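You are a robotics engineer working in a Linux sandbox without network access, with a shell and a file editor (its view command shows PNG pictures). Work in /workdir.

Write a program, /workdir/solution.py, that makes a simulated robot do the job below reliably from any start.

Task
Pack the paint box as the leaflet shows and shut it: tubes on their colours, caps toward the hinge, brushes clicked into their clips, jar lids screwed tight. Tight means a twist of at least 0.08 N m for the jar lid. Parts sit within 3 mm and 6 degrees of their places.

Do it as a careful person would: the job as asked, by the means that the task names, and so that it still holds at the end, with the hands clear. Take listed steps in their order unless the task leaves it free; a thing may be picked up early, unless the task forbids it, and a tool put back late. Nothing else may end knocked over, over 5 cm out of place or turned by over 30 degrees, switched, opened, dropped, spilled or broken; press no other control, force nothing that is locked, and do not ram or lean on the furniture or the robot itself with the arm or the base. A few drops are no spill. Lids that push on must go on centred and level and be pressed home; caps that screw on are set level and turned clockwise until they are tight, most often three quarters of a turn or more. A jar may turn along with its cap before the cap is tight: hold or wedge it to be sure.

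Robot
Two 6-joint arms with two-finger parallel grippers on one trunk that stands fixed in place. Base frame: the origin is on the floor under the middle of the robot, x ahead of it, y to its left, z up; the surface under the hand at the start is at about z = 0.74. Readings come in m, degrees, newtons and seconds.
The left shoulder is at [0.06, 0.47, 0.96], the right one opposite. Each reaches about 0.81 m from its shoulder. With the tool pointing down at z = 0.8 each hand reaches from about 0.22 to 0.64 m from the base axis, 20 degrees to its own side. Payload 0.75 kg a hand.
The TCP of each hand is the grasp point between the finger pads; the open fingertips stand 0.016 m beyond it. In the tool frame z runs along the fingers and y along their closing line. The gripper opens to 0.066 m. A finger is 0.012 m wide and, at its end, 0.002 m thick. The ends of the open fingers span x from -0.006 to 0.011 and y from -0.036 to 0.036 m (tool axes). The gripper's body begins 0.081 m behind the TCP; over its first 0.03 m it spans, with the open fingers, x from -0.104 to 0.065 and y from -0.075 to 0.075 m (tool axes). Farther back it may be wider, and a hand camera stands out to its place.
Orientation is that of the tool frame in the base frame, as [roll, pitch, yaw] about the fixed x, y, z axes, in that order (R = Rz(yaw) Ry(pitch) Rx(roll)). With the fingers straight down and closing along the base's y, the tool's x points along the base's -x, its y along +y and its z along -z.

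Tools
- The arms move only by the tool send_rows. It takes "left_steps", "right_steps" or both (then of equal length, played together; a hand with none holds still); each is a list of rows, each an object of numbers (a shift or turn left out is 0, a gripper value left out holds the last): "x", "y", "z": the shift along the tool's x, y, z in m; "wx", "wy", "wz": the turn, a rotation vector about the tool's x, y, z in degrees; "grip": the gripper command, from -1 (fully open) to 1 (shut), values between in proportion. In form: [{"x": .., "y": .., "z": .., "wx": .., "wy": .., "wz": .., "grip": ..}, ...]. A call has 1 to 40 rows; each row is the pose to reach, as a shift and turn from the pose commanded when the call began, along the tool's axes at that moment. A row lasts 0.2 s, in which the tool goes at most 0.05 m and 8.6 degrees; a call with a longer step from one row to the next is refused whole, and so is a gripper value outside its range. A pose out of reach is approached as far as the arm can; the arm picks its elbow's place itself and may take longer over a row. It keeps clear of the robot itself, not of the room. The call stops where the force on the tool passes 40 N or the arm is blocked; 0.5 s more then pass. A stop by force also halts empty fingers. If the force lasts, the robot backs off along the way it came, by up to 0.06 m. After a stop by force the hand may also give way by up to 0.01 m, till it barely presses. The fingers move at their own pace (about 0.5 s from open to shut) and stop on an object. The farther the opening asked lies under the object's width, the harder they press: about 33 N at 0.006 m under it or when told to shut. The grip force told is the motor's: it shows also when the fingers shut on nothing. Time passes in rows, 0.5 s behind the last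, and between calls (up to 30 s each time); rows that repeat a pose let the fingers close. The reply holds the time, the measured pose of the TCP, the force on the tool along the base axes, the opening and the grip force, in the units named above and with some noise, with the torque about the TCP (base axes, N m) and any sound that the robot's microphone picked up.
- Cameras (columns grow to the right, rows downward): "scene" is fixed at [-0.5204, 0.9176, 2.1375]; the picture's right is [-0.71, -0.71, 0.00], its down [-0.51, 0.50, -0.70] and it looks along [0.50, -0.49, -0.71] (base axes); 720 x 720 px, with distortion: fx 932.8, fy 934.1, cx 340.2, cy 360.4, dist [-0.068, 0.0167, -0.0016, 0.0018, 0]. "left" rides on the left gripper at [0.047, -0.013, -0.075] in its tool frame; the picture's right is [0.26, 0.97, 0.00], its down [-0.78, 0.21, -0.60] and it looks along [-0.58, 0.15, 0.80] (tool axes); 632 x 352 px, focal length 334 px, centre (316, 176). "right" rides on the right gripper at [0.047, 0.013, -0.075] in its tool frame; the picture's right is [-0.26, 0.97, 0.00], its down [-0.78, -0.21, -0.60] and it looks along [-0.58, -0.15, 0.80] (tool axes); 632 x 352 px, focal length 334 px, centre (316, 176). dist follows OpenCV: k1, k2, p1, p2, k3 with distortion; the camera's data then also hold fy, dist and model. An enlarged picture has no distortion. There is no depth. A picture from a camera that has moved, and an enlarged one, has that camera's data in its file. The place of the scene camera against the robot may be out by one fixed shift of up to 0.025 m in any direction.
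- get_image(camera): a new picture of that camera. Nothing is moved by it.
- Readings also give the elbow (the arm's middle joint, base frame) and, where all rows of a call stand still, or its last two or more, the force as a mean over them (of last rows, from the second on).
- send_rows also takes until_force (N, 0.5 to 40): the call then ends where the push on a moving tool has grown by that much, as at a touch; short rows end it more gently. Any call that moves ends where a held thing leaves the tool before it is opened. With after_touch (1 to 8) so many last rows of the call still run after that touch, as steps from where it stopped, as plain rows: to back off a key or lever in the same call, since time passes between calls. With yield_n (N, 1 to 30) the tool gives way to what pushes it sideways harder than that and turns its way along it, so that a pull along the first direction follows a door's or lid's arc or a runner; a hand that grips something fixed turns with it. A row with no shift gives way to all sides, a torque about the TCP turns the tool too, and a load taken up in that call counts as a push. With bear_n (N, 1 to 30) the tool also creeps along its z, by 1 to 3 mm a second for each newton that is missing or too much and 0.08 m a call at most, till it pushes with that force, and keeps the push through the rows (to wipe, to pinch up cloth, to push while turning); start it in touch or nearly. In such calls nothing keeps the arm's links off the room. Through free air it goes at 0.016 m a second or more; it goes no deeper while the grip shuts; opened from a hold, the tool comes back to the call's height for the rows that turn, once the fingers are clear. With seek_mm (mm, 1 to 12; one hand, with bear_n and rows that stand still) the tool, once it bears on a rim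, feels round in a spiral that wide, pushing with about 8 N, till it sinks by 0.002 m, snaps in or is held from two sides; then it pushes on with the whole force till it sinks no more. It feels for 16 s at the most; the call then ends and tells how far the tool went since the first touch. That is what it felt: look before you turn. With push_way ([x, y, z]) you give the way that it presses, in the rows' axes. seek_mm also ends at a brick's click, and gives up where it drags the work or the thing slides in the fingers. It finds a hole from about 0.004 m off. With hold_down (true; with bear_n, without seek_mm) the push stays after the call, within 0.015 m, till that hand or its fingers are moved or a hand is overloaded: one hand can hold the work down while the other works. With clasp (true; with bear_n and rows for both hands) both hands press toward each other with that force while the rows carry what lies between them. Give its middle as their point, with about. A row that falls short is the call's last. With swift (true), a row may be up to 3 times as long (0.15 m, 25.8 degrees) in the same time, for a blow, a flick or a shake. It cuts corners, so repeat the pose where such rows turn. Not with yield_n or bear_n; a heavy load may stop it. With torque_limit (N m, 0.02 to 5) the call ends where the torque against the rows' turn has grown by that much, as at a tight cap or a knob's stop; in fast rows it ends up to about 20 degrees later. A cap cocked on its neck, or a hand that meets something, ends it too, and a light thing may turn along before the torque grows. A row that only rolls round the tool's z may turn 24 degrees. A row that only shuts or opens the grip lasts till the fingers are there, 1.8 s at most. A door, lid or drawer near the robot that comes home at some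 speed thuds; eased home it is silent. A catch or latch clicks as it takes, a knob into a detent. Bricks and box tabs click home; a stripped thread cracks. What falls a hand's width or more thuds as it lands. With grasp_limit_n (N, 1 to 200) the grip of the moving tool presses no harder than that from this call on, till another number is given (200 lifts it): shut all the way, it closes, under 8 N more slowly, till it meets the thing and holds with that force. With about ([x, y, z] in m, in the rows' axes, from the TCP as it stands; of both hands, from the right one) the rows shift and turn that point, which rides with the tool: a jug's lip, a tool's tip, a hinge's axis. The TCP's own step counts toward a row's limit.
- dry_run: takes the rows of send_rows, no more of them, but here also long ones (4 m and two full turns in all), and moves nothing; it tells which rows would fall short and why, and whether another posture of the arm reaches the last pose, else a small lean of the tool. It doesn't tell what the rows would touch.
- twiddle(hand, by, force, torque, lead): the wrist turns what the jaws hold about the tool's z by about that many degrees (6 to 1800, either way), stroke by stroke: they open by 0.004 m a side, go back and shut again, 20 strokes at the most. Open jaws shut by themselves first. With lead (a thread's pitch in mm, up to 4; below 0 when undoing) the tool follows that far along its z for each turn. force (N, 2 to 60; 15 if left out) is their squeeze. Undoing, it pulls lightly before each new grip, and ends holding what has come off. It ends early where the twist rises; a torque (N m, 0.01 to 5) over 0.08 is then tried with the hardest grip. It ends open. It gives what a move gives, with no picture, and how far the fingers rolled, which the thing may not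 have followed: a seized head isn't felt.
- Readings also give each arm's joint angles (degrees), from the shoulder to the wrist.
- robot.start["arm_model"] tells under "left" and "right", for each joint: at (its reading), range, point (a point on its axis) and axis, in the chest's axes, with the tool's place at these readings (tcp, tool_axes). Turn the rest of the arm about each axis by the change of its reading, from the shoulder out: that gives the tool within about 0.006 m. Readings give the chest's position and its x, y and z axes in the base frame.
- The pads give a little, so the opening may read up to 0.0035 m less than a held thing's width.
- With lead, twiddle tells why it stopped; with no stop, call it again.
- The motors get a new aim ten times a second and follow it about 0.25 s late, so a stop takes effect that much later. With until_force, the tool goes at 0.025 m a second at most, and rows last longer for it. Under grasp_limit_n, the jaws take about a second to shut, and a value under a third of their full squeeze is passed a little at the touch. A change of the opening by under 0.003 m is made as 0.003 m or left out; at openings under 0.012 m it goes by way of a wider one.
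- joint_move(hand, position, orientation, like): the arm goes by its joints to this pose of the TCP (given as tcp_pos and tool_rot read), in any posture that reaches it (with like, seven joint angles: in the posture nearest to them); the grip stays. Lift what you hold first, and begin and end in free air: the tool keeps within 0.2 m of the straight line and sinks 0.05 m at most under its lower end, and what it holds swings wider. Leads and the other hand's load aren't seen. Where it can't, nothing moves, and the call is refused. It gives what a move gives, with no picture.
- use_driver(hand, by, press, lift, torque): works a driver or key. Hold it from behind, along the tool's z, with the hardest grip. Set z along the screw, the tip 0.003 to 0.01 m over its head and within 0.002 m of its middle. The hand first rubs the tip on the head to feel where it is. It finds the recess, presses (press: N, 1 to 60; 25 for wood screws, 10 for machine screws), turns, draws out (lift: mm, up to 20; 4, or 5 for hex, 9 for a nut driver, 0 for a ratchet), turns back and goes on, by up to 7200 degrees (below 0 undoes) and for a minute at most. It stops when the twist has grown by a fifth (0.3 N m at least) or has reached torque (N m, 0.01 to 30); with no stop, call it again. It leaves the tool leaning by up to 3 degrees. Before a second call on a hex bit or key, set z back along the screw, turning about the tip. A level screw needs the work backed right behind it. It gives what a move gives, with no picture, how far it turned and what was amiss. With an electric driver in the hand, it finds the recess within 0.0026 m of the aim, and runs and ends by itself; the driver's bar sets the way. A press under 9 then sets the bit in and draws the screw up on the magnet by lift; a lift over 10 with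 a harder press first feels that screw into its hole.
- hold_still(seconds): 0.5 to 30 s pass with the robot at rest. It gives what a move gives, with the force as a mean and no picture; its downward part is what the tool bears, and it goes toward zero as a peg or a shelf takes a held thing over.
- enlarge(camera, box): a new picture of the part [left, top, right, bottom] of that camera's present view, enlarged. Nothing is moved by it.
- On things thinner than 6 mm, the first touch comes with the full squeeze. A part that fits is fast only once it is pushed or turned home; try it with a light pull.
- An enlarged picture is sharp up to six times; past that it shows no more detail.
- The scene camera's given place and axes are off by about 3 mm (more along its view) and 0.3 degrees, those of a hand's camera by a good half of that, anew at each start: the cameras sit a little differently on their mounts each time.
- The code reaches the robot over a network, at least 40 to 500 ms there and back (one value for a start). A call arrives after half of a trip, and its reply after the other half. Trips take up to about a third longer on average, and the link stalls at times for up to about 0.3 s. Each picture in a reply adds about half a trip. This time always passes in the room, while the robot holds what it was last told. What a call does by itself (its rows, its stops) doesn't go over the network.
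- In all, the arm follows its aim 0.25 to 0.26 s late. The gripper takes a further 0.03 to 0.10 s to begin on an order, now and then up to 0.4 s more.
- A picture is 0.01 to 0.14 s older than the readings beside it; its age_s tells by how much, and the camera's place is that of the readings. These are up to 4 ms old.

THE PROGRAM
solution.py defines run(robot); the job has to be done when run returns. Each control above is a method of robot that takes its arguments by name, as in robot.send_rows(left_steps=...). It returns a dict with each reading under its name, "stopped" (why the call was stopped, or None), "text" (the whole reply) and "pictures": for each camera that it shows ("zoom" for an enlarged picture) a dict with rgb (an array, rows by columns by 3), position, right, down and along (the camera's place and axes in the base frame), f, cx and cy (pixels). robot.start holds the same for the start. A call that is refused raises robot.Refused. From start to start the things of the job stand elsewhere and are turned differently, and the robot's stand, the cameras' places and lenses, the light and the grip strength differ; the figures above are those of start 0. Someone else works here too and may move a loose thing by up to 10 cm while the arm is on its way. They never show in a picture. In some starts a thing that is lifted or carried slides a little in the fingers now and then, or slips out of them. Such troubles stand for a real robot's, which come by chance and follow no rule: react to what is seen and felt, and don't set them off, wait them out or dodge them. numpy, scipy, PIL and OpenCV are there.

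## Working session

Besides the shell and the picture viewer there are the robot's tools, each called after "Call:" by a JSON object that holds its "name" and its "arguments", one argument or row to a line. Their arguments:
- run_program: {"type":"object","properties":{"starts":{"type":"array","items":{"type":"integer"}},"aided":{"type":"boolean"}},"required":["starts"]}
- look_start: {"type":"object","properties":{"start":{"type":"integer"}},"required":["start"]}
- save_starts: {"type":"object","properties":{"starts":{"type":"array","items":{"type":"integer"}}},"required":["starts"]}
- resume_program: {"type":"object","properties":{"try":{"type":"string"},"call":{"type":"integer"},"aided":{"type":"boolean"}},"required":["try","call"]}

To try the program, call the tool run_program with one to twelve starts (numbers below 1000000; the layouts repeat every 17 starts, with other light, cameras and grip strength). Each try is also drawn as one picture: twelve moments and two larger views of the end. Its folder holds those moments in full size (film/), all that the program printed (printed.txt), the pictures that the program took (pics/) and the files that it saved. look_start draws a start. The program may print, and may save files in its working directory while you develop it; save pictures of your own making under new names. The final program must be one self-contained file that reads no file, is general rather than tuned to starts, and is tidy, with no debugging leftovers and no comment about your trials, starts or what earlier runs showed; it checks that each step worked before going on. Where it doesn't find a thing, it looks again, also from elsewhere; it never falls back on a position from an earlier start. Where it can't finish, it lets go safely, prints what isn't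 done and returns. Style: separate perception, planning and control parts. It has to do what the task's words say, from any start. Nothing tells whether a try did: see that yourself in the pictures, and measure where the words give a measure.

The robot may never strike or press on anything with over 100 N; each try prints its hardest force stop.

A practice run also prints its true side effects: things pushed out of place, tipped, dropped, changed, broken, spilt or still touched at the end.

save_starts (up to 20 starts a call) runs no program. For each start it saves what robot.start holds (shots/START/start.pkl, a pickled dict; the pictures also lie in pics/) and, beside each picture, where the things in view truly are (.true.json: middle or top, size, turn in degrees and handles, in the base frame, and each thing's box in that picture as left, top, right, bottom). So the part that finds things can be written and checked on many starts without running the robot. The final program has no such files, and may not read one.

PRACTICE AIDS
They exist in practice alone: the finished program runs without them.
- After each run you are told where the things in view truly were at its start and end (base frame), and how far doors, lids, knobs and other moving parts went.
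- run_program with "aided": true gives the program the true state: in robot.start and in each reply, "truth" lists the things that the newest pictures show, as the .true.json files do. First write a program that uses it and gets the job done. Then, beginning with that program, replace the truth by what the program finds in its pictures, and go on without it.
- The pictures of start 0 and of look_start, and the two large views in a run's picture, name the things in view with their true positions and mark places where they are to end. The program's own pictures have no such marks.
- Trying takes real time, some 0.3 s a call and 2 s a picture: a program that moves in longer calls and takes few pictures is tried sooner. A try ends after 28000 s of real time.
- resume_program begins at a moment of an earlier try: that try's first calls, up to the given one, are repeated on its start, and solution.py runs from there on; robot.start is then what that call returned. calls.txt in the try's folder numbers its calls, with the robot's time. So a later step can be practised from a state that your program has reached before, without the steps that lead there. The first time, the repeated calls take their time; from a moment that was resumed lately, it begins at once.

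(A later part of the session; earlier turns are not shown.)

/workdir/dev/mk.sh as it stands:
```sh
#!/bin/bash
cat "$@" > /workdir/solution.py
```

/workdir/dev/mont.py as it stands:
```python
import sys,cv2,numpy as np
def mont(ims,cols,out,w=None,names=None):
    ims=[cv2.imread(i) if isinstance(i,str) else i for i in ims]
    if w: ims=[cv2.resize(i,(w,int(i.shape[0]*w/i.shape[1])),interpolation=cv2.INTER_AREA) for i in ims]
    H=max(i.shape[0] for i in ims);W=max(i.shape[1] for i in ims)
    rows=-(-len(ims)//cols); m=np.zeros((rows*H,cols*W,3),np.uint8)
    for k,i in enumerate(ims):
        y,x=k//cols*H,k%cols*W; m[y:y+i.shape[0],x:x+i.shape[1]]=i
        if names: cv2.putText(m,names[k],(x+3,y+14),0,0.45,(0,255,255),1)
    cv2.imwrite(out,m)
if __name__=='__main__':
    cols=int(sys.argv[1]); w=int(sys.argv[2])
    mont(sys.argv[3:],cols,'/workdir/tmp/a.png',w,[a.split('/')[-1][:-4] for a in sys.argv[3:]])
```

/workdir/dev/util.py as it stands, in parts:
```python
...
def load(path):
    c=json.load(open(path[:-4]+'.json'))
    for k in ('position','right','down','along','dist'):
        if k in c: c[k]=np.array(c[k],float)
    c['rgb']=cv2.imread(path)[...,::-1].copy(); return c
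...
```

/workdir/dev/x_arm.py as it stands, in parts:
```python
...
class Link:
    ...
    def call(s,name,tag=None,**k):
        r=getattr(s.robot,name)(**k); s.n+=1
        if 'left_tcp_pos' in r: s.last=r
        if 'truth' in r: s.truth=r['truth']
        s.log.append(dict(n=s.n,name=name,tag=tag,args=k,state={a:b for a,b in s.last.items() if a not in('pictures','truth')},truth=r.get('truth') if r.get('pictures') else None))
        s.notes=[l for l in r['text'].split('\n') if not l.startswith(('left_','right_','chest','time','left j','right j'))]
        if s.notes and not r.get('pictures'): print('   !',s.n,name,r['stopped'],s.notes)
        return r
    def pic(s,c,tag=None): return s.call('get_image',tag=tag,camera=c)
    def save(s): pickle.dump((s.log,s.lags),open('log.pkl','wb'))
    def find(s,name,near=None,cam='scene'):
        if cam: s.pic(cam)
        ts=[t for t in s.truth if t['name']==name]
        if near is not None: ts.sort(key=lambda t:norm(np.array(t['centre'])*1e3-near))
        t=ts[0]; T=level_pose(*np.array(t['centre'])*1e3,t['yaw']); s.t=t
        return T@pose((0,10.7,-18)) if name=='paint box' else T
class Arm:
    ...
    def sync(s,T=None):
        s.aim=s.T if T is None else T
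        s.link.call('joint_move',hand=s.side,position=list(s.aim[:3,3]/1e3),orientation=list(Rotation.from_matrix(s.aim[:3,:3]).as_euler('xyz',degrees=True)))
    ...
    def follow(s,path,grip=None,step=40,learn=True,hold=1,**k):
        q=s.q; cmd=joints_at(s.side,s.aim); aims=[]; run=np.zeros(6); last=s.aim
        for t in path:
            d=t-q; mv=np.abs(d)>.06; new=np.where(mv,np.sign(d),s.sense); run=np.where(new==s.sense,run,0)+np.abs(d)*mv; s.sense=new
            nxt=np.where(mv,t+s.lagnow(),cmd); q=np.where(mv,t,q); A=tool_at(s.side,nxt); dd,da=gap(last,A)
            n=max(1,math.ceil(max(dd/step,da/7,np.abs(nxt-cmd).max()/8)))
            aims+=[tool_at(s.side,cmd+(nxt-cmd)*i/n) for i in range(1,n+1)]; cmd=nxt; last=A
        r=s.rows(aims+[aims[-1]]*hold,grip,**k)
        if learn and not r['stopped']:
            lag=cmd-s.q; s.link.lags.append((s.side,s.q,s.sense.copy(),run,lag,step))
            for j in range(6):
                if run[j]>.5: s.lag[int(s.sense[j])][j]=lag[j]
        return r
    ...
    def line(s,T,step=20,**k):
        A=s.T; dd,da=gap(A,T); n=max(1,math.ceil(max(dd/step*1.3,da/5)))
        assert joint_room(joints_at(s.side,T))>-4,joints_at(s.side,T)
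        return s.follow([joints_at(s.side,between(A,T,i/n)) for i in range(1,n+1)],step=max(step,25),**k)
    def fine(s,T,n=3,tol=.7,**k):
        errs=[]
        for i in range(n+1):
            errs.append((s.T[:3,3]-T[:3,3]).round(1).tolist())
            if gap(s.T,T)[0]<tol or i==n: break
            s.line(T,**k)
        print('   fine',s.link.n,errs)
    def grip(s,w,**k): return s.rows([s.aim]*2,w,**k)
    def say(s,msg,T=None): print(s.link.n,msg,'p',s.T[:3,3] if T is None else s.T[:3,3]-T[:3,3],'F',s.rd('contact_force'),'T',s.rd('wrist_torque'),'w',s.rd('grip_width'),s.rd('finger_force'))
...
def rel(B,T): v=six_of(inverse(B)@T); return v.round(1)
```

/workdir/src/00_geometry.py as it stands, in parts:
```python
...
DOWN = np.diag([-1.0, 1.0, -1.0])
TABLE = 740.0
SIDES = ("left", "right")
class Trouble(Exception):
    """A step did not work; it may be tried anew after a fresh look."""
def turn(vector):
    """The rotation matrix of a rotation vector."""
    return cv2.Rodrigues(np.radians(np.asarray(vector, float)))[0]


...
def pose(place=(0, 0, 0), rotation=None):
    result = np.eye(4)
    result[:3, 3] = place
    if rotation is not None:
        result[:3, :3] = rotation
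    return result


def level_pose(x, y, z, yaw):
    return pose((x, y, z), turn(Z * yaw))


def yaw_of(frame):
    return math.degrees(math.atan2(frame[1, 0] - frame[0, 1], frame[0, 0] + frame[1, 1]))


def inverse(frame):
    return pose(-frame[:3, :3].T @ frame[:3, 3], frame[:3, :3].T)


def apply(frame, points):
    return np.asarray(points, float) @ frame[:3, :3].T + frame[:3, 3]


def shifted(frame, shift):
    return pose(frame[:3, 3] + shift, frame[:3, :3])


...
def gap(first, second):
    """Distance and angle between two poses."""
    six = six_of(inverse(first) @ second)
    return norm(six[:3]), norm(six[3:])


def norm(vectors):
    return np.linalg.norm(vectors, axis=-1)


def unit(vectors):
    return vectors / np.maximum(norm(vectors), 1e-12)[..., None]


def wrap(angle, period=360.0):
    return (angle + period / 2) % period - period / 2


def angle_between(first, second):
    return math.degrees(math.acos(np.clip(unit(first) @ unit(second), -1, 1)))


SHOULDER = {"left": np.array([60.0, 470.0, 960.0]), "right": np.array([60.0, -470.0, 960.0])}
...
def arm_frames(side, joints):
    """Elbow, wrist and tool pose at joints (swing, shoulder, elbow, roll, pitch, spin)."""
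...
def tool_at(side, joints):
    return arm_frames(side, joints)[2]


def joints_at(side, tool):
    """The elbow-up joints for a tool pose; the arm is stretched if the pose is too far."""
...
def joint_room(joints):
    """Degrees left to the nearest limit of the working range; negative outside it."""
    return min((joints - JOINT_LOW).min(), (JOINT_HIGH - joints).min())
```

View /workdir/tmp/a.png

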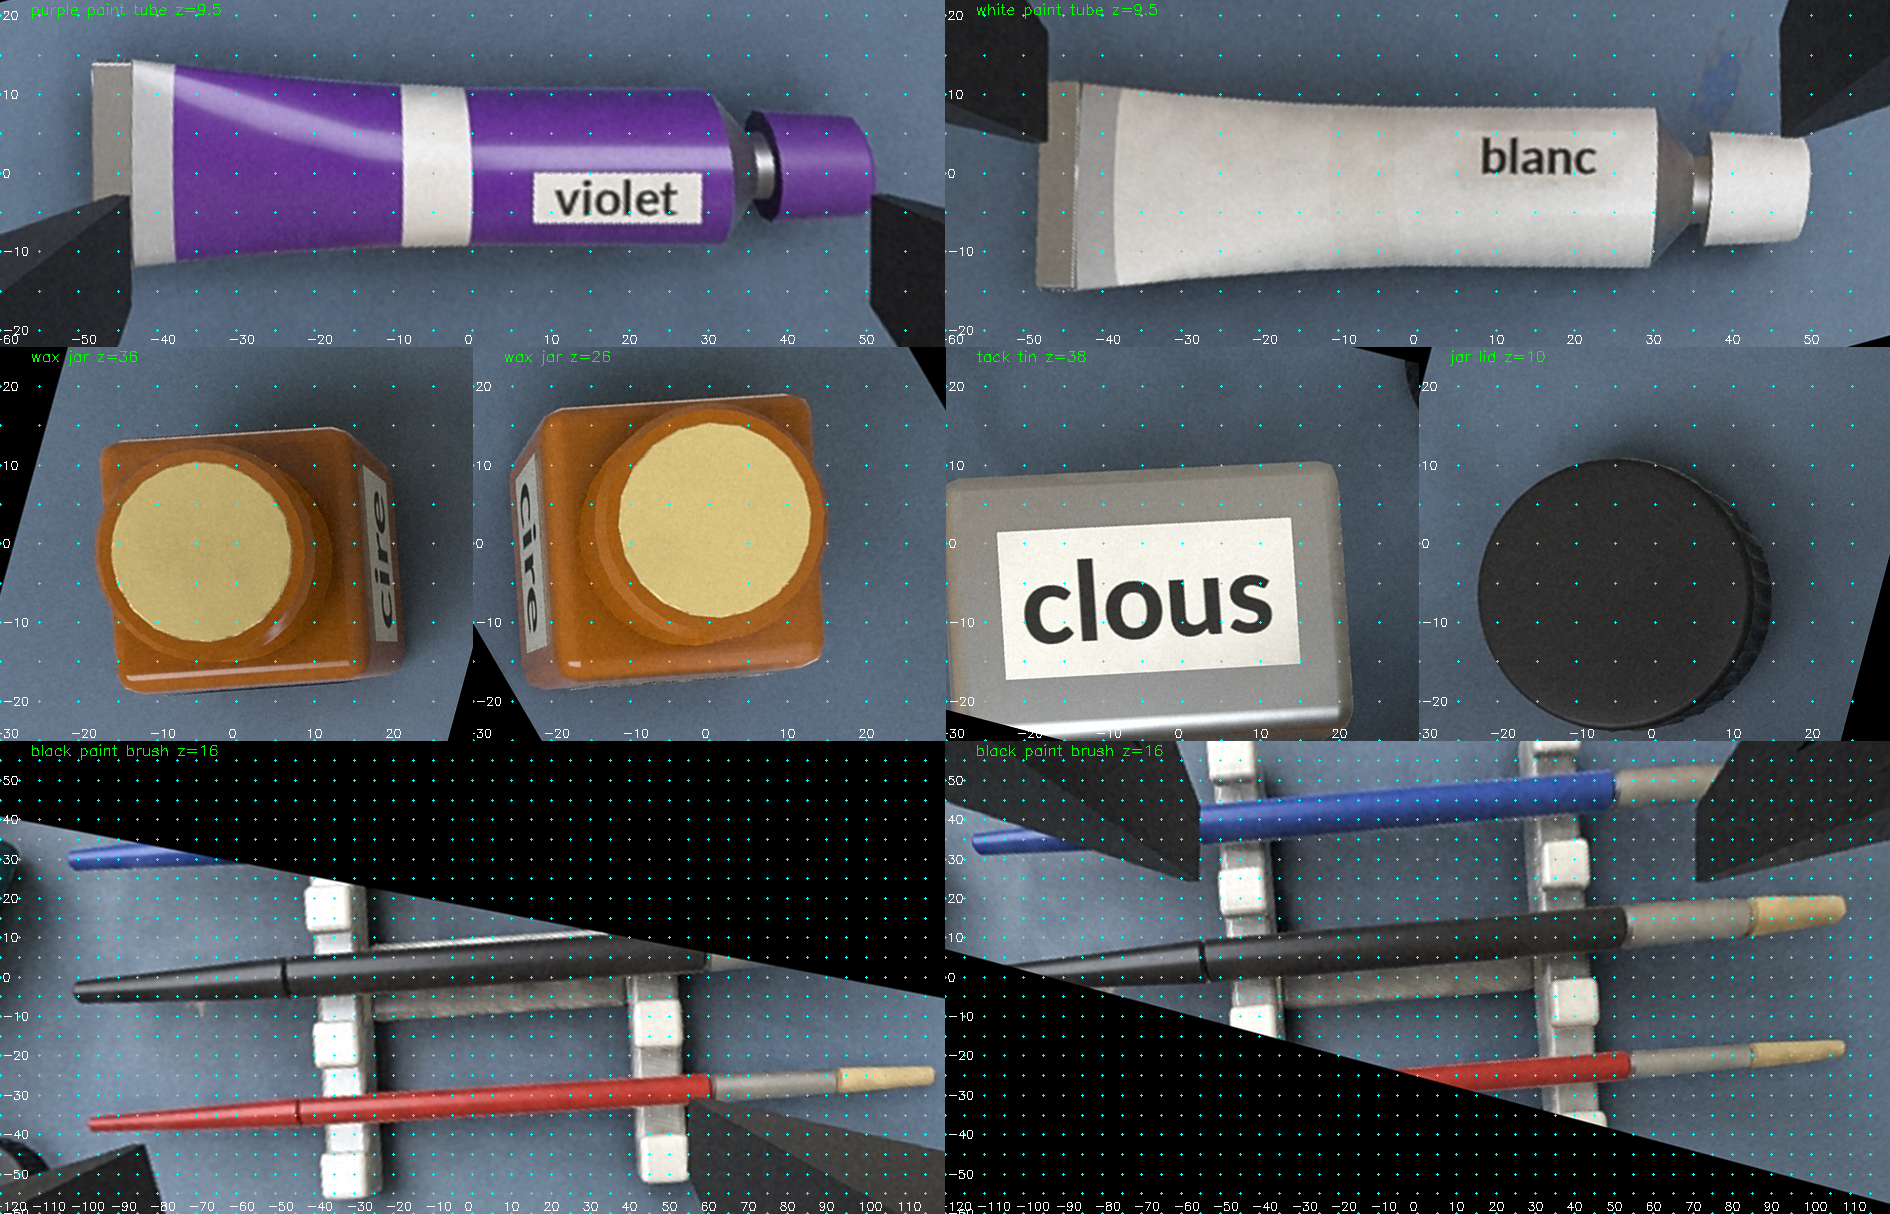

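```bash
cd /workdir
cat > src/10_shapes.py <<'E'
# ======================================================================================
# Shapes. The box's own frame lies under its middle: x toward the jars, y toward the hinge.
# ======================================================================================

TUBE_COLOURS = ("white", "yellow", "orange", "red", "purple", "blue", "green")
BRUSH_RADIUS = {"red": 3.5, "blue": 4.5, "black": 5.5}
SLOT_X = -125.0 + 33.0 * np.arange(7)
DIVIDER_X = SLOT_X + 16.5
CLIP_X = (-67.0, 13.0)
CLIP_Y = 26.1 + 27.0 * np.arange(3)
POCKETS = ((117.0, -67.0, 17.6), (117.0, -14.0, 17.6), (117.0, 55.0, 25.6))
BOX_HALF = (148.0, 110.5)
FLOOR, RIM, POCKET_TOP = 8.0, 36.0, 19.0
HINGE = np.array([0.0, 111.3, RIM])
COVER_OPEN = 105.0
FINGERTIP = 16.0
WIDE = 66.0


@dataclass(eq=False)
class Piece:
    """A convex piece of a thing, of one colour."""
    corners: np.ndarray
    colour: str


def block(xs, ys, zs, colour):
    return Piece(np.array(list(itertools.product(xs, ys, zs)), float), colour)


def frame_of_blocks(x, y, half_x, half_y, wall, zs):
    """Four walls round an opening."""
    return [block((x + s * half_x, x + s * (half_x + wall)), (y - half_y, y + half_y), zs, "wood") for s in (-1, 1)] + \
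           [block((x - half_x - wall, x + half_x + wall), (y + s * half_y, y + s * (half_y + wall)), zs, "wood")
            for s in (-1, 1)]


def cover_at(angle):
    """The pose of the box's lid in the box's frame."""
    return pose(HINGE, turn(-X * angle)) @ pose(-HINGE)


BOX_WALLS = frame_of_blocks(0, 0, 140, 102.5, 8, (0, RIM))
BOX_FITTINGS = [block((-140, 89), (1.25, 6.25), (FLOOR, 22), "wood")] + \
               [block((x - 1.5, x + 1.5), (-102.5, 1.25), (FLOOR, 17), "wood") for x in DIVIDER_X] + \
               [wall for x, y, half in POCKETS for wall in frame_of_blocks(x, y, 17.6, half, 3, (FLOOR, POCKET_TOP))]
BOX_CLIPS = [block((x - 4, x + 4), (y - radius - 2.3, y + radius + 2.3), (FLOOR, 23 + radius), "brass")
             for x in CLIP_X for y, radius in zip(CLIP_Y, BRUSH_RADIUS.values())]
BOX_FLOOR = [block((-140, 140), (-102.5, 102.5), (0, FLOOR), "wood")]
BOX_HANDLE = [block((-48, 48), (-132, -110.5), (14, 24), "brown")]
COVER = [block((-148, 148), (-110.5, 110.5), (RIM, 60), "wood"), block((-14, 14), (-122, -110.5), (44, 56), "brass")]
REST = [block((x - 6.5, x + 6.5), (-57, 57), (0, 12), "white") for x in (-42, 42)] + \
       [block((x - 5.5, x + 5.5), (y - 5.5, y + 5.5), (12, 20), "white")
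        for x in (-42, 42) for y in (-50, -16.7, 16.7, 50)] + [block((-36, 36), (-10, 10), (0, 4), "white")]
HALF_SIZE = {"tube": (13.5, 49, 9.5), "jar": (17, 17, 18), "tin": (17, 25, 19), "lid": (17, 17, 5)}


def half_size(kind, colour):
    return np.array(HALF_SIZE[kind] if kind in HALF_SIZE else (105, BRUSH_RADIUS[colour], BRUSH_RADIUS[colour]), float)


def hand_balls(opening):
    """Balls (x, y, z, radius) that cover the hand, with a margin that grows away from the tips."""
    balls = []
    for up in (0, 3, 6, 10, 14, 19, 25, 32, 40, 48, 56, 68, 80):
        xs = np.linspace(-np.interp(up, (0, 56, 68), (5, 26, 29)), np.interp(up, (0, 56, 68), (5, 19, 29)), 3)
        for spread in (0.085 * up, 1 + 0.43 * min(up, 52)):
            balls += [(x, s * (opening / 2 + spread), FINGERTIP - up, 0.05 * up) for x in xs for s in (-1, 1)]
    balls += [(x, y, -89, 22) for x in (-20, 16) for y in (-61, -41, -20, 0, 20, 41, 61)]
    balls += [(50, y, -83, 22) for y in (-20, 0, 20)]
    balls += [(x, y, z, 24) for x in (-98, -76) for y in (-9, 9) for z in (-116, -130)]
    balls += [(-45, 0, -135, 28), (0, 0, -120, 40), (0, 0, -160, 40), (0, 0, -200, 40)]
    return np.array(balls, float)

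E
cat > dev/x_plan.py <<'E'
class Solids:
    def __init__(self):
        self.axes, self.middles, self.halves = np.zeros((0, 3, 3)), np.zeros((0, 3)), np.zeros((0, 3))
    def add(self, frame, pieces):
        for piece in pieces:
            low, high = piece.corners.min(0), piece.corners.max(0)
            self.axes = np.r_[self.axes, frame[None, :3, :3]]
            self.middles = np.r_[self.middles, apply(frame, (low + high) / 2)[None]]
            self.halves = np.r_[self.halves, (high - low)[None] / 2]
        return self
    def clearance(self, balls):
        beyond = np.abs((balls[None, :, :3] - self.middles[:, None]) @ self.axes) - self.halves[:, None]
        return float((norm(np.maximum(beyond, 0)) + np.minimum(beyond.max(2), 0) - balls[:, 3]).min())
def arm_balls(side, joints, hand):
    elbow, wrist, tool = arm_frames(side, joints)
    forearm = np.c_[wrist + np.outer(np.linspace(0.1, 1, 8), elbow - wrist), np.full(8, 40.0)]
    return np.r_[np.c_[apply(tool, hand[:, :3]), hand[:, 3]], forearm]
def stepped(start, end):
    count = max(1, math.ceil(np.abs((end - start) / (1.5, 1.5, 1.5, 4, 4, 7)).max()))
    return start + np.outer(np.arange(1, count + 1) / count, end - start)
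def route(side, start, end, hand, solids):
    room = lambda q: solids.clearance(arm_balls(side, q, hand))
    margin = min(20, 0.7 * room(start), 0.7 * room(end))
    def aside(q, up, back):
        tool = tool_at(side, q)
        return joints_at(side, shifted(tool, Z * up + back * unit((SHOULDER[side] - tool[:3, 3]) * (1, 1, 0))))
    ways = [[start, end]]
    moves = list(itertools.product((0, 50, 120, 200), (0, 70, 150, 230)))
    for a, b in itertools.product(moves, moves): ways.append([start, aside(start, *a), aside(end, *b), end])
    ways.sort(key=lambda w: sum(norm((b - a) * (1, 1, 1, .3, .3, .1)) for a, b in zip(w, w[1:])))
    for way in ways:
        if all(joint_room(q) > -3 for q in way[1:-1]) and all(room(q) >= margin for a, b in zip(way, way[1:]) for q in stepped(a, b)): return way[1:]
    raise Trouble('no way %.1f %.1f'%(room(start),room(end)))
def world(L,skip=None,cover=COVER_OPEN):
    S=Solids().add(np.eye(4),[block((-500,1500),(-1000,1000),(0,TABLE),'')])
    for t in L.truth:
        if 'size' not in t or norm(np.array(t['centre'])*1e3-(skip if skip is not None else 0))<4: continue
        T=level_pose(*np.array(t['centre'])*1e3,t['yaw']); h=np.array(t['size'])*500
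        if t['name']=='paint box': B=T@pose((0,10.7,-18)); S.add(B,BOX_WALLS); S.add(B@cover_at(cover),COVER)
        else: S.add(T,[block(*zip(-h,h),'')])
    return S
def travel(a,T,width=66,held=None,grip=None,cover=COVER_OPEN):
    L=a.link; hand=hand_balls(width); L.pic('scene')
    if held is not None:
        P=L.find(held,a.T[:3,3],None); h=np.array(L.t['size'])*500; pts=np.array(list(itertools.product(*[np.linspace(-v,v,max(2,int(v/8))) for v in h])))
        hand=np.r_[hand,np.c_[apply(inverse(a.T)@P,pts),np.zeros(len(pts))]]
    assert joint_room(joints_at(a.side,T))>-3,joints_at(a.side,T)
    a.follow(route(a.side,a.q,joints_at(a.side,T),hand,world(L,None if held is None else P[:3,3],cover)),grip=grip)
def carry_to(a,name,goal,hand,up,period=360):
    L=a.link; T=shifted(goal@inverse(hand),Z*up)
    travel(a,shifted(T,Z*25),30,name); a.line(T)
    for i in range(3):
        P=L.find(name,goal[:3,3],a.side); e=goal[:3,3]+Z*up-P[:3,3]; dy=wrap(yaw_of(goal)-yaw_of(P),period)
        print('   over',e,round(dy),L.t['tilt'])
        if norm(e)<1.2 and abs(dy)<1 or i==2: break
        T=pose(a.T[:3,3]+e,turn(Z*dy)@a.T[:3,:3]); a.fine(T)
    return shifted(a.T,-Z*up+e)
def pick(a,name,G,width,force,near=None):
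    L=a.link
    P=L.find(name,near); travel(a,shifted(P@G,Z*70),grip=width)
    T=P@G; a.line(shifted(T,Z*25)); a.fine(shifted(T,Z*25))
    P2=L.find(name,P[:3,3],a.side)
    if gap(P,P2)[0]>2: print('MOVED',rel(P,P2)); a.line(shifted(T,Z*70)); return pick(a,name,G,width,force,P2[:3,3])
    a.line(T,step=8); a.say('down',T); a.grip(0,grasp_limit_n=force); a.say('shut',T); P2=L.find(name,P[:3,3],a.side); print('   moved',rel(P,P2),L.t['tilt'])
    a.line(shifted(T,Z*60)); P2=L.find(name,a.T[:3,3],a.side); print('   held',rel(a.T@inverse(G),P2),L.t['tilt'])
def choose(a,P,goal,Gs,w):
    S=world(a.link,P[:3,3]); hand=hand_balls(w); out=[]
    for G in Gs:
        qs=[joints_at(a.side,shifted(F@G,Z*u)) for F in(P,goal) for u in(0,70)]
        out.append((min(min(joint_room(q) for q in qs),6)+min(3,*[S.clearance(arm_balls(a.side,q,hand)) for q in qs])*2-angle_between(G[:3,2],-Z)*.05,G))
    s,G=max(out,key=lambda o:o[0]); print('== score',round(s,1),'tilt',G[:3,2],joints_at(a.side,goal@G)); return G
def tip(p,R): return pose(p,R)@pose((0,0,-16))
def begin(robot):
    L=Link(robot); A={s:Arm(L,s) for s in SIDES}
    for s in SIDES: A[s].sync()
    return L,A
def park(a): travel(a,pose((280,450 if a.side=='left' else -450,950),DOWN))
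E
sed -i 's/if r\[.stopped.\] or .out of reach. in r\[.text.\]: s.guess(); break/if r["stopped"] or "out of reach" in r["text"]: s.aim=s.T; break/; s/s.notes=\[l for/s.notes=[l[:170] for/; s/.left j.,.right j.))\]/"left j","right j","stops so"))]/; s/print(.   !.,s.n,name,r\[.stopped.\],s.notes)/print("   !",s.n,name,s.notes)/; s/dd\/step,da\/7/dd\/step*1.15,da\/7/' dev/x_arm.py
cat > dev/x1.py <<'E'
def run(robot):
    L,A=begin(robot)
    try:
        for s in SIDES: park(A[s])
        a=A['left']
        for k,col,roll,force in((0,'white',14,8),(1,'yellow',0,8),(3,'red',0,200),(4,'purple',0,4)):
            name=col+' paint tube'; P=L.find(name); B=L.find('paint box',cam=None); goal=B@pose((-125+33*k,-50.6,17.8))
            G=choose(a,P,goal,[pose((0,8,0),turn(Y*roll)@turn(Z*y)@DOWN)@pose((0,0,-13)) for y in(90,-90)],24)
            pick(a,name,G,36,force); B=L.find('paint box',cam=None); goal=B@pose((-125+33*k,-50.6,17.8))
            T=carry_to(a,name,goal,inverse(G),30)
            a.line(shifted(T,Z*8),step=8); a.say('8 over',T); a.line(shifted(T,-Z*2),step=4,learn=False); a.say('set',T); print('   in',rel(goal,L.find(name,cam='left')),L.t['tilt'])
            a.grip(24); a.say('open',T); a.line(shifted(T,Z*12),step=5); a.say('12 up',T); a.line(shifted(T,Z*70)); print('   end',rel(goal,L.find(name,cam='left')),L.t['tilt'],rel(B,L.find('paint box',cam=None)))
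    finally: L.save()
E
dev/mk.sh src/00_geometry.py src/10_shapes.py dev/x_arm.py dev/x_plan.py dev/x1.py; python3 -c "import solution"
```

```text
(no output)
```

Call:
{"name": "run_program", "arguments": {
  "starts": [12],
  "aided": true
}}

```text
start 12: the program ran to its end; ended at 143 s after 129 calls; force stops 0; side effects: pochade red broken; picture: runs/013_start12/film.png
truly, at the start (base frame, m): paint box middle [0.365, 0.074, 0.758], turned -88.0 degrees; white paint tube middle [0.475, 0.276, 0.749], turned 85.0 degrees; yellow paint tube middle [0.418, 0.38, 0.749], turned 34.0 degrees; orange paint tube middle [0.67, 0.205, 0.749], turned 138.0 degrees; red paint tube middle [0.273, 0.345, 0.749], turned 79.0 degrees; purple paint tube middle [0.316, 0.284, 0.749], turned 91.0 degrees; blue paint tube middle [0.37, 0.542, 0.749], turned 99.0 degrees; green paint tube middle [0.27, 0.489, 0.749], turned 177.0 degrees; wax jar middle [0.538, -0.27, 0.758], turned -81.0 degrees; wax jar middle [0.32, -0.278, 0.758], turned -111.0 degrees; tack tin middle [0.412, -0.335, 0.759], turned 166.0 degrees; red paint brush middle [0.397, -0.199, 0.756], turned 9.0 degrees; blue paint brush middle [0.386, -0.133, 0.756], turned 9.0 degrees; black paint brush middle [0.392, -0.166, 0.757], turned 9.0 degrees; jar lid middle [0.285, -0.334, 0.745], turned 3.0 degrees; jar lid middle [0.241, -0.255, 0.745], turned 28.0 degrees
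truly, at the end (base frame, m): paint box middle [0.364, 0.075, 0.758], turned -88.0 degrees; white paint tube middle [0.324, 0.197, 0.759], turned -89.0 degrees; yellow paint tube middle [0.319, 0.165, 0.757], turned -87.0 degrees; orange paint tube middle [0.67, 0.205, 0.749], turned 138.0 degrees; red paint tube middle [0.324, 0.101, 0.757], turned -87.0 degrees; purple paint tube middle [0.325, 0.067, 0.757], turned -87.0 degrees; blue paint tube middle [0.37, 0.542, 0.749], turned 99.0 degrees; green paint tube middle [0.27, 0.489, 0.749], turned 177.0 degrees; wax jar middle [0.538, -0.27, 0.758], turned -81.0 degrees; wax jar middle [0.32, -0.278, 0.758], turned -111.0 degrees; tack tin middle [0.412, -0.335, 0.759], turned 166.0 degrees; red paint brush middle [0.397, -0.199, 0.756], turned 9.0 degrees; blue paint brush middle [0.386, -0.133, 0.756], turned 9.0 degrees; black paint brush middle [0.392, -0.166, 0.757], turned 9.0 degrees; jar lid middle [0.285, -0.334, 0.745], turned 3.0 degrees; jar lid middle [0.241, -0.255, 0.745], turned 28.0 degrees
truly, parts that move: paint box lid turns from 0 (shut) to 105 (open) degrees: 105 at the start, 105 to 105 on the way, 105 at the end
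] F [3.0, -1.9, 6.4] T [0.26, 0.23, -0.04] w 0.0204 7.0
   in [-0.2 -0.3  0.2  0.   0.   1. ] 1
65 open p [-0.14 -0.99  0.9 ] F [-3.4, 2.7, 12.2] T [-0.12, -0.03, -0.05] w 0.0234 0.0
66 12 up p [ 0.46  1.61 10.7 ] F [0.5, -1.2, -5.5] T [-0.19, -0.11, 0.0] w 0.0243 0.0
   end [-0.2 -0.3 -0.8  0.   0.   0. ] 0 [0. 0. 0. 0. 0. 0.]
== score 12.0 tilt [ 0.  0. -1.] [-53.85  37.1   92.77   0.    50.13 -56.85]
   fine 76 [[2.9, -0.8, 3.0], [0.5, 1.8, -1.4], [-0.9, -0.5, -0.2], [1.0, 2.1, 0.1]]
78 down p [ 0.35 -0.03  0.3 ] F [3.0, -1.0, 5.2] T [0.15, 0.22, -0.03] w 0.0363 0.0
79 shut p [ 0.05  0.07 -0.2 ] F [1.7, 1.9, 10.0] T [0.2, 0.23, 0.04] w 0.0162 32.6
   moved [ 2.2 -0.6  1.   0.   0.   1. ] 1
   held [ 0.5  0.5  0.4 -0.1  0.   2.2] 2
   over [ 0.79 -1.12 -0.2 ] -2 2
   fine 87 [[-0.8, 1.1, 0.2], [0.3, -0.5, -0.4]]
   over [-0.21 -0.12 -0.2 ] 1 2
   fine 88 [[0.2, 0.1, 0.2]]
   over [-0.21 -0.12 -0.2 ] 1 2
90 8 over p [-0.49 -0.58  8.7 ] F [1.3, -1.4, 3.7] T [0.22, 0.15, 0.01] w 0.0132 33.4
91 set p [ 1.51  1.52 -0.1 ] F [-6.9, 6.8, 7.1] T [0.26, 0.14, 0.0] w 0.0132 32.6
   in [-2.1  1.3  0.2  0.   0.   0. ] 0
93 open p [ 2.41  0.22 -0.4 ] F [-3.8, 4.6, 5.7] T [-0.05, 0.1, 0.03] w 0.0237 0.2
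94 12 up p [-0.79  1.32  4.6 ] F [1.1, -0.5, -7.1] T [-0.25, -0.13, 0.03] w 0.024 0.1
   end [-2.1  1.3 -0.8  0.   0.   0. ] 0 [ 0.2 -0.   0.   0.   0.  -1. ]
== score 10.5 tilt [ 0.  0. -1.] [-55.95  41.26  84.46   0.    54.28 -57.95]
   fine 104 [[0.2, -1.3, 1.1], [-0.1, 0.4, -0.8], [-0.4, 1.7, -1.1], [-0.5, -0.2, -0.4]]
106 down p [ 1.    0.94 -0.6 ] F [0.0, -2.2, 4.8] T [0.15, 0.21, -0.01] w 0.036 0.0
107 shut p [ 0.1   2.24 -1.9 ] F [-1.3, 0.4, 4.4] T [0.09, -0.02, -0.03] w 0.0216 4.4
   moved [4.  0.9 1.  0.  0.  2. ] 3
   held [ 0.6  1.7  2.2 -0.  -0.   1.9] 3
   over [-1.63 -3.39 -0.2 ] -2 3
   fine 117 [[1.6, 3.4, 0.2], [1.5, -0.7, 1.2], [0.2, 0.6, -0.8], [-0.5, 1.3, -0.8]]
   over [ 0.37 -1.39  0.8 ] 0 4
   fine 121 [[-0.4, 1.4, -0.8], [-0.3, 1.2, -0.7], [-0.2, 1.1, -0.7], [-0.1, 1.1, -0.6]]
   over [ 0.37 -1.39  0.8 ] 0 4
123 8 over p [ 1.13 -0.71  8.2 ] F [-6.2, 10.3, 1.2] T [-0.25, -0.15, 0.01] w 0.0216 4.3
124 set p [ 0.03  0.69 -0.2 ] F [2.6, -3.1, 6.1] T [0.27, 0.12, -0.01] w 0.0216 4.8
   in [-0.4  0.6  0.2  0.   0.   0. ] 2
126 open p [0.03 0.09 0.8 ] F [-1.2, 1.4, 9.2] T [-0.02, 0.01, -0.03] w 0.0237 0.1
127 12 up p [-0.27  0.39  6.9 ] F [2.7, -4.4, -6.1] T [-0.25, -0.16, 0.02] w 0.0246 0.1
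   end [-0.4  0.6 -0.8  0.   0.   1. ] 0 [0. 0. 0. 0. 0. 0.]
```

```bash
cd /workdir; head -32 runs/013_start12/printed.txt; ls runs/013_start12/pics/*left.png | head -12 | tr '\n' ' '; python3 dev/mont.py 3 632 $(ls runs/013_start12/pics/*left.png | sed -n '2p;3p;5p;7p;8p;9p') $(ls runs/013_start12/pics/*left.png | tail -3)
```

```text
== score 2.3 tilt [-0.24  0.   -0.97] [-50.11  32.79 103.06  10.36  55.72 121.18]
   fine 14 [[2.2, 1.7, -0.5], [-1.1, 2.4, -3.8], [5.1, -0.0, 0.2], [1.0, 1.0, -2.2]]
16 down p [-1.    1.87 -0.91] F [2.0, 0.2, 5.2] T [0.08, 0.3, -0.11] w 0.036 0.0
17 shut p [-2.1   0.47 -2.11] F [0.1, -0.2, 2.8] T [0.01, -0.03, -0.02] w 0.0207 5.7
   moved [ 2.1 -0.8  1.   0.   0.   1. ] 0
   held [ 0.8 -2.8  2.4  0.3  0.3  1. ] 1
   over [ 2.76 -0.47 -2.2 ] -1 3
   fine 27 [[-2.8, 0.5, 2.2], [1.4, 0.9, 0.3], [0.7, -0.3, 0.5], [-0.9, -1.1, 0.4]]
   over [ 0.76  0.53 -0.2 ] 0 3
29 8 over p [ 2.34 -1.13  9.8 ] F [-0.3, -1.2, 3.3] T [0.21, 0.15, 0.04] w 0.0207 6.2
30 set p [ 2.94 -1.23  2.5 ] F [-1.1, 2.4, 16.6] T [0.0, 0.14, -0.04] w 0.0204 5.4
   in [1.6 3.2 1.2 0.  0.  0. ] 11
32 open p [ 2.94 -1.53  4.7 ] F [-3.8, 5.5, 15.6] T [0.01, -0.05, -0.05] w 0.0228 0.2
33 12 up p [-0.26 -2.43 13.7 ] F [5.7, -6.7, -6.0] T [-0.15, -0.1, -0.01] w 0.0243 0.2
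   end [ 1.6  3.2  1.2  0.   0.  -1. ] 11 [-1.2 -1.   0.   0.   0.   1. ]
== score 4.6 tilt [ 0.  0. -1.] [-48.75  29.8  107.29   0.    42.91 128.25]
   fine 43 [[-0.7, -0.4, 1.5], [-2.1, 0.8, -1.9], [-1.5, 1.3, -1.4], [-1.2, 1.0, -1.2]]
45 down p [-0.43  0.37 -0.4 ] F [-1.3, 0.6, 4.6] T [0.06, 0.24, -0.03] w 0.0363 0.0
46 shut p [-0.53 -0.03 -1.6 ] F [0.5, 0.1, 5.5] T [0.02, 0.3, 0.0] w 0.0204 7.0
   moved [0. 0. 1. 0. 0. 0.] 1
   held [ 0.3 -0.9  2.9 -0.2 -0.2  0.1] 1
   over [-0.66  1.79 -6.2 ] 0 2
   fine 56 [[0.7, -1.8, 6.2], [1.2, 0.5, -0.3], [-0.1, 1.2, -1.2], [0.1, 0.6, -0.4]]
   over [-0.66 -1.21  0.8 ] 0 1
   fine 60 [[0.7, 1.2, -0.8], [-0.0, 0.6, -0.8], [-0.9, -0.1, -0.2], [-0.2, 0.2, 0.0]]
   over [ 0.34 -0.21 -0.2 ] -1 1
62 8 over p [ 1.16 -0.39  8.1 ] F [0.8, -2.1, 3.0] T [0.25, 0.15, 0.02] w 0.0204 6.8
63 set p [-0.44 -0.49 -0.6 ] F [3.0, -1.9, 6.4] T [0.26, 0.23, -0.04] w 0.0204 7.0
   in [-0.2 -0.3  0.2  0.   0.   1. ] 1
65 open p [-0.14 -0.99  0.9 ] F [-3.4, 2.7, 12.2] T [-0.12, -0.03, -0.05] w 0.0234 0.0
66 12 up p [ 0.46  1.61 10.7 ] F [0.5, -1.2, -5.5] T [-0.19, -0.11, 0.0] w 0.0243 0.0
   end [-0.2 -0.3 -0.8  0.   0.   0. ] 0 [0. 0. 0. 0. 0. 0.]
runs/013_start12/pics/000_left.png runs/013_start12/pics/016_left.png runs/013_start12/pics/020_left.png runs/013_start12/pics/022_left.png runs/013_start12/pics/027_left.png runs/013_start12/pics/031_left.png runs/013_start12/pics/035_left.png runs/013_start12/pics/040_left.png runs/013_start12/pics/050_left.png runs/013_start12/pics/054_left.png runs/013_start12/pics/056_left.png runs/013_start12/pics/061_left.png 
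```

View /workdir/tmp/a.png

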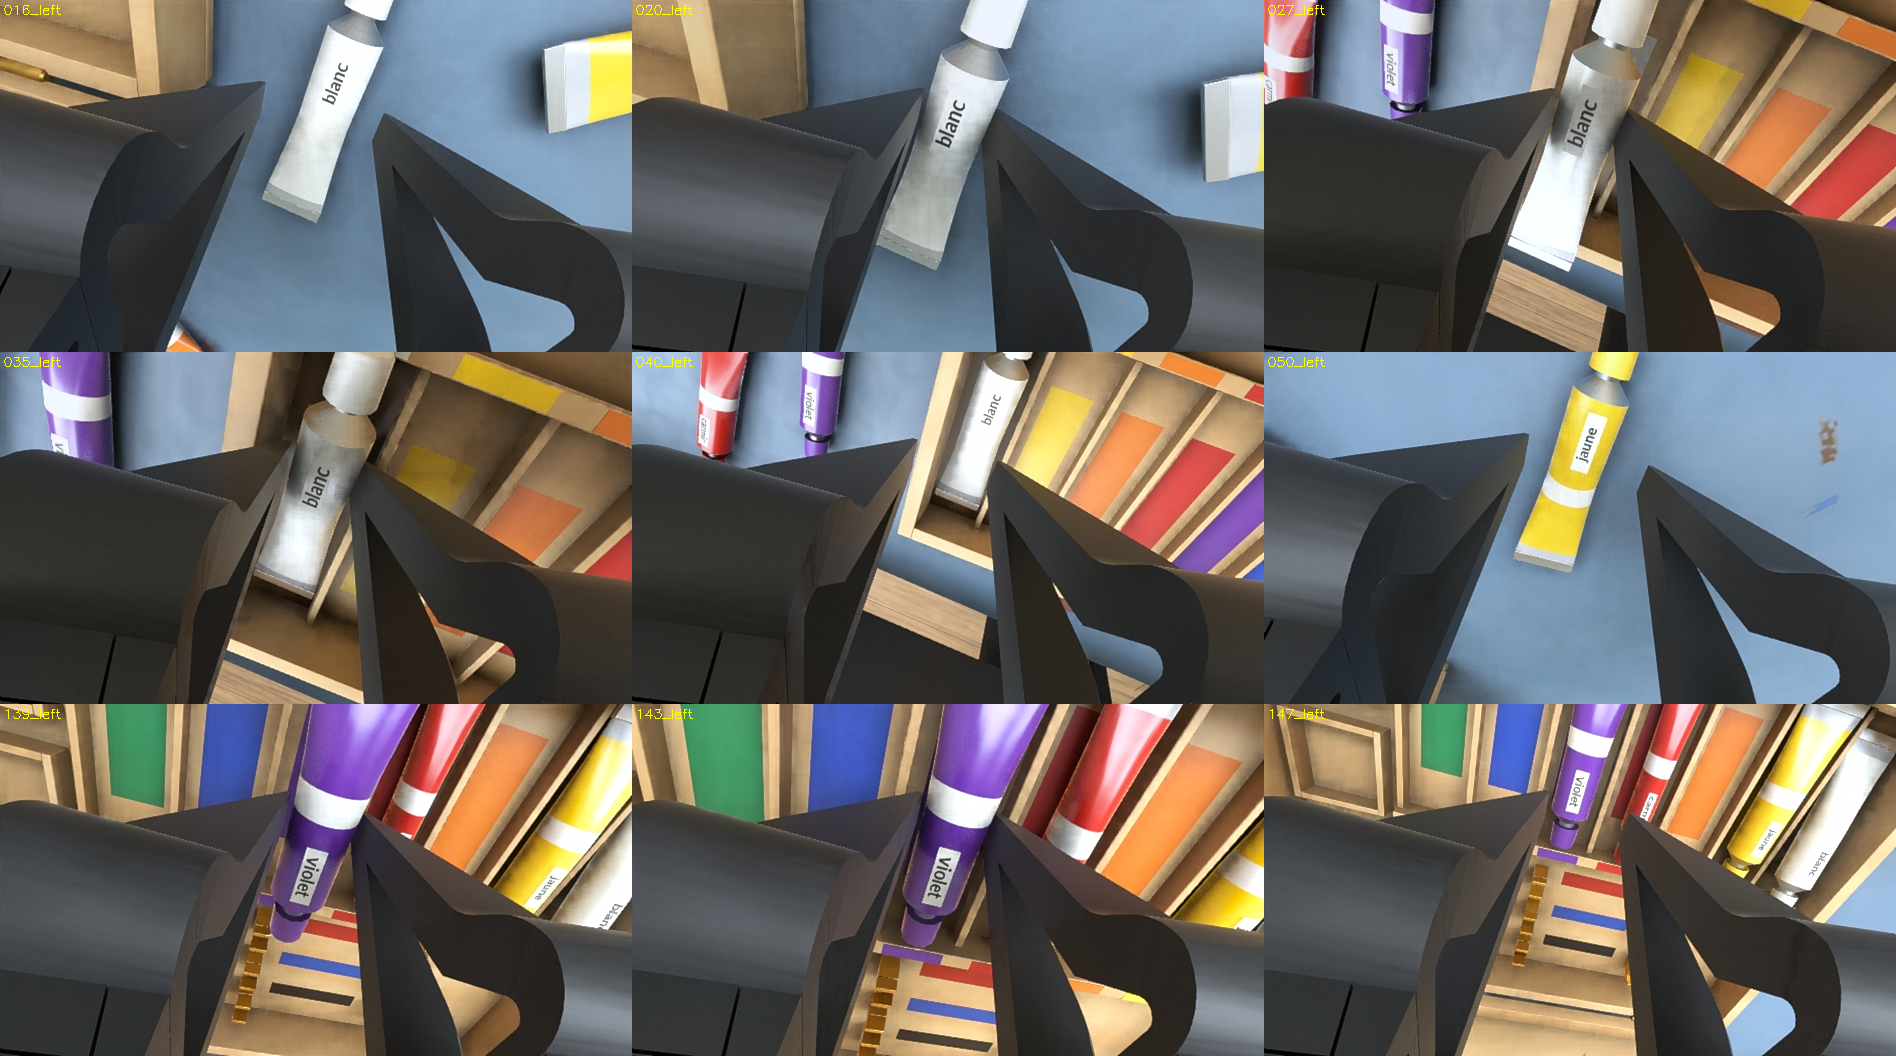

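```bash
cd /workdir; python3 - <<'E'
import pickle,numpy as np
np.set_printoptions(precision=2,suppress=True,linewidth=200,formatter={'float':lambda v:f'{v:6.2f}'})
log,lags=pickle.load(open('runs/013_start12/log.pkl','rb'))
pq=None
for i,(side,q,sense,run,lag,step) in enumerate(lags[2:44]):
    if pq is not None: print(' '.join(f'{a:6.2f}/{b:6.2f}/{c:5.2f}|' for a,b,c in zip(np.clip(sense*run,-9,9),np.clip(q-pq,-9,9),lag)))
    pq=q
E
```

```text
  0.07/  0.57/-0.00|   5.02/  5.43/-0.26|  -0.13/ -0.66/-0.65|  -1.82/ -2.18/ 0.02|  -5.57/ -4.99/-0.42|   2.35/  2.52/-0.01|
 -0.46/ -0.35/-0.18|  -0.41/ -0.03/-1.91|   0.61/  0.76/ 0.15|   0.36/  0.74/-0.13|  -0.58/ -0.74/-0.26|  -0.16/ -0.58/ 0.12|
 -0.11/ -0.00/-0.17|  -0.38/ -0.00/-1.91|  -0.15/ -0.96/-0.45|  -0.38/ -0.09/-0.27|   0.15/  0.00/-0.20|   0.42/  0.37/ 0.03|
 -0.11/  0.01/-0.18|  -0.38/ -0.03/-1.88|   0.80/  0.66/ 0.29|  -0.28/ -0.21/-0.06|   0.15/ -0.04/-0.16|   0.00/  0.06/-0.03|
 -0.09/ -0.02/-0.14|   2.87/  2.94/-0.33|   0.27/  0.31/ 0.25|  -1.20/ -0.80/-0.38|  -2.97/ -2.71/-0.52|   1.58/  1.12/ 0.45|
 -0.00/ -0.16/ 0.03|  -7.46/ -6.48/-2.50|  -1.36/ -1.78/-0.49|   2.53/  2.47/-0.11|   8.19/  7.17/ 0.13|  -3.60/ -3.39/-0.13|
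 -9.00/ -9.00/-0.05|   7.11/ -3.50/-0.24|   9.00/  4.64/-0.11|   9.00/  9.00/ 0.21|  -7.76/  9.00/-0.06|  -1.37/  9.00/ 0.06|
 -0.00/ -0.01/-0.04|   3.09/  3.26/-0.41|   0.33/  0.05/ 0.17|   0.66/  0.78/ 0.09|  -3.21/ -2.82/-0.45|  -0.52/ -0.38/-0.08|
  0.15/  0.47/ 0.18|   0.50/  0.29/-0.20|  -0.38/ -0.14/-0.72|   0.29/  0.18/ 0.20|  -0.27/ -0.71/-0.01|   0.96/  1.19/ 0.21|
 -0.31/ -0.33/-0.03|   0.21/  0.05/-0.25|  -0.24/ -0.11/-0.62|   0.11/  0.30/-0.11|   0.44/  0.12/ 0.45|  -0.23/ -0.64/ 0.32|
 -0.00/  0.01/-0.04|   0.16/  0.02/-0.27|  -0.13/ -0.05/-0.57|  -0.20/ -0.62/ 0.04|   0.32/  0.14/ 0.31|   0.40/  0.35/ 0.27|
  0.12/  0.40/ 0.22|   2.85/  2.70/-0.25|   0.24/ -0.00/ 0.13|   0.37/  0.09/ 0.37|  -3.10/ -3.14/-0.41|  -0.54/ -0.37/-0.26|
 -0.00/ -0.30/-0.03|  -0.98/ -0.67/-2.19|   0.07/  0.24/-0.10|  -0.57/ -0.32/ 0.15|   1.61/  0.33/ 0.38|   0.49/  0.07/ 0.09|
 -0.00/  0.01/-0.04|  -6.66/ -6.45/-2.40|  -1.57/ -1.76/-0.30|  -0.25/ -0.22/ 0.12|   8.68/  9.00/-0.07|   1.53/  1.77/-0.03|
  9.00/  9.00/ 0.27|  -9.00/ -9.00/-1.83|   9.00/  9.00/-0.18|  -9.00/ -9.00/-0.00|  -9.00/ -9.00/ 0.14|  -9.00/ -9.00/ 0.03|
 -0.23/ -0.32/ 0.05|   6.83/  6.47/ 0.11|   1.38/  1.61/-0.41|  -0.16/ -0.15/-0.01|  -7.15/ -7.16/ 0.15|   0.28/  0.08/ 0.17|
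  0.10/  0.11/ 0.26|   0.36/  0.52/-0.05|  -0.23/  0.04/-0.57|  -0.00/  0.08/-0.09|  -0.00/ -0.06/ 0.21|   0.20/  0.05/ 0.13|
  0.00/  0.21/ 0.04|  -0.16/ -0.05/-1.94|  -0.27/ -0.05/-0.51|  -0.09/ -0.32/ 0.23|   0.07/  0.03/-0.02|   0.16/  0.26/-0.14|
 -0.22/ -0.27/-0.00|  -0.11/  0.02/-1.96|  -0.21/ -0.10/-0.41|   0.24/  0.65/-0.33|   0.00/  0.10/-0.12|  -0.10/ -0.47/ 0.39|
 -0.00/  0.09/-0.09|   3.69/  3.81/-0.01|   0.13/  0.01/-0.29|  -0.42/ -0.44/ 0.01|  -4.11/ -3.83/-0.13|   0.36/  0.43/-0.09|
 -0.00/ -0.05/-0.04|  -9.00/ -8.61/-2.11|  -1.07/ -0.56/-0.87|  -0.06/  0.00/ 0.04|   9.00/  9.00/ 0.50|   0.08/  0.04/-0.18|
 -9.00/ -9.00/-0.12|   5.29/  5.67/-0.39|  -9.00/ -9.00/-0.44|  -0.00/  0.05/-0.01|   5.44/  5.86/ 0.09|   9.00/  9.00/ 0.11|
 -0.08/ -0.00/-0.20|   2.69/  2.53/-0.22|   1.26/  0.66/ 0.20|  -0.00/  0.01/-0.01|  -4.31/ -3.83/-0.62|   0.14/  0.29/-0.04|
  0.10/  0.26/ 0.10|   0.54/  0.56/-0.25|   0.61/  0.65/ 0.16|  -0.00/  0.02/-0.03|  -1.15/ -1.35/-0.42|   0.10/  0.25/-0.04|
 -0.16/ -0.06/-0.22|   0.00/ -0.01/-0.24|   0.00/  0.25/-0.09|  -0.00/ -0.02/-0.01|   0.20/ -0.10/ 0.39|  -0.15/ -0.05/-0.07|
 -0.10/ -0.03/-0.20|   0.00/  0.04/-0.28|  -0.28/ -0.29/-0.43|  -0.00/ -0.02/ 0.01|   0.30/  0.39/-0.00|  -0.10/ -0.01/-0.06|
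 -0.18/ -0.16/-0.15|   0.00/  0.04/-0.32|  -0.14/ -0.07/-0.52|  -0.00/  0.09/-0.08|   0.18/  0.11/ 0.16|  -0.18/ -0.22/ 0.06|
 -0.00/ -0.23/ 0.08|  -0.07/ -0.08/-2.10|  -0.07/ -0.01/-0.50|  -0.09/  0.19/-0.28|   0.07/  0.11/ 0.05|  -0.00/ -0.46/ 0.52|
  0.21/  0.13/ 0.34|  -0.00/ -0.03/-2.07|  -0.06/  0.01/-0.51|  -0.28/ -0.08/-0.20|   0.00/ -0.05/ 0.10|   0.50/  0.29/ 0.32|
  0.00/  0.16/ 0.18|   2.98/  2.97/-0.24|   0.24/  0.28/ 0.12|  -0.00/ -0.15/-0.05|  -3.27/ -3.55/-0.13|   0.00/  0.35/-0.04|
  0.08/ -0.04/ 0.17|  -1.50/ -0.43/-2.21|  -0.08/  0.12/-0.55|   0.06/  0.45/-0.20|   1.85/  0.70/ 0.25|  -0.11/ -0.56/ 0.29|
 -0.07/  0.01/-0.21|  -7.27/ -7.30/-2.18|  -1.95/ -1.93/-0.47|  -0.32/ -0.28/-0.04|   9.00/  9.00/-0.11|   0.25/  0.44/-0.08|
  9.00/  9.00/ 0.65|  -9.00/ -9.00/-1.27|   9.00/  9.00/-0.16|  -0.23/ -0.05/-0.19|  -9.00/ -9.00/-0.12|   9.00/  9.00/ 0.84|
  0.39/  0.34/ 0.70|   9.00/  9.00/ 0.40|   1.55/  1.43/-0.04|  -0.18/  0.39/-0.57|  -9.00/ -9.00/-0.13|   0.73/  0.38/ 1.18|
  0.00/  0.52/ 0.18|   0.64/  0.97/ 0.07|   0.12/  0.13/-0.04|  -0.57/ -0.71/ 0.13|  -0.00/ -0.16/ 0.02|   0.34/  1.44/ 0.08|
 -0.48/ -0.81/ 0.21|  -0.33/ -0.38/-1.22|   0.00/  0.15/-0.20|   0.14/  0.41/-0.18|   0.15/ -0.02/ 0.06|  -1.10/ -1.27/ 0.20|
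  0.33/  0.66/ 0.32|  -0.00/ -0.06/-1.16|  -0.16/ -0.02/-0.60|  -0.27/  0.27/-0.40|   0.17/  0.02/ 0.04|   0.17/  0.33/ 1.02|
 -0.33/ -0.43/-0.03|   5.91/  5.82/ 0.16|   0.17/  0.22/-0.09|  -0.54/ -0.11/-0.29|  -5.97/ -6.08/-0.03|  -0.16/ -0.15/ 0.19|
  0.16/  0.36/ 0.39|  -9.00/ -9.00/-1.61|  -1.65/ -1.37/-0.77|  -0.58/ -0.48/-0.24|   9.00/  9.00/ 0.45|   0.18/  0.50/ 0.64|
 -9.00/ -9.00/-0.11|   9.00/  9.00/-0.23|  -9.00/ -9.00/-0.67|  -0.00/  0.12/-0.35|   9.00/  9.00/-0.06|  -9.00/ -9.00/-0.06|
 -0.00/  0.04/-0.15|   2.27/  2.39/-0.36|   0.95/  0.85/ 0.05|  -0.06/ -0.07/-0.23|  -4.02/ -3.69/-0.36|  -0.25/ -0.33/ 0.02|
```

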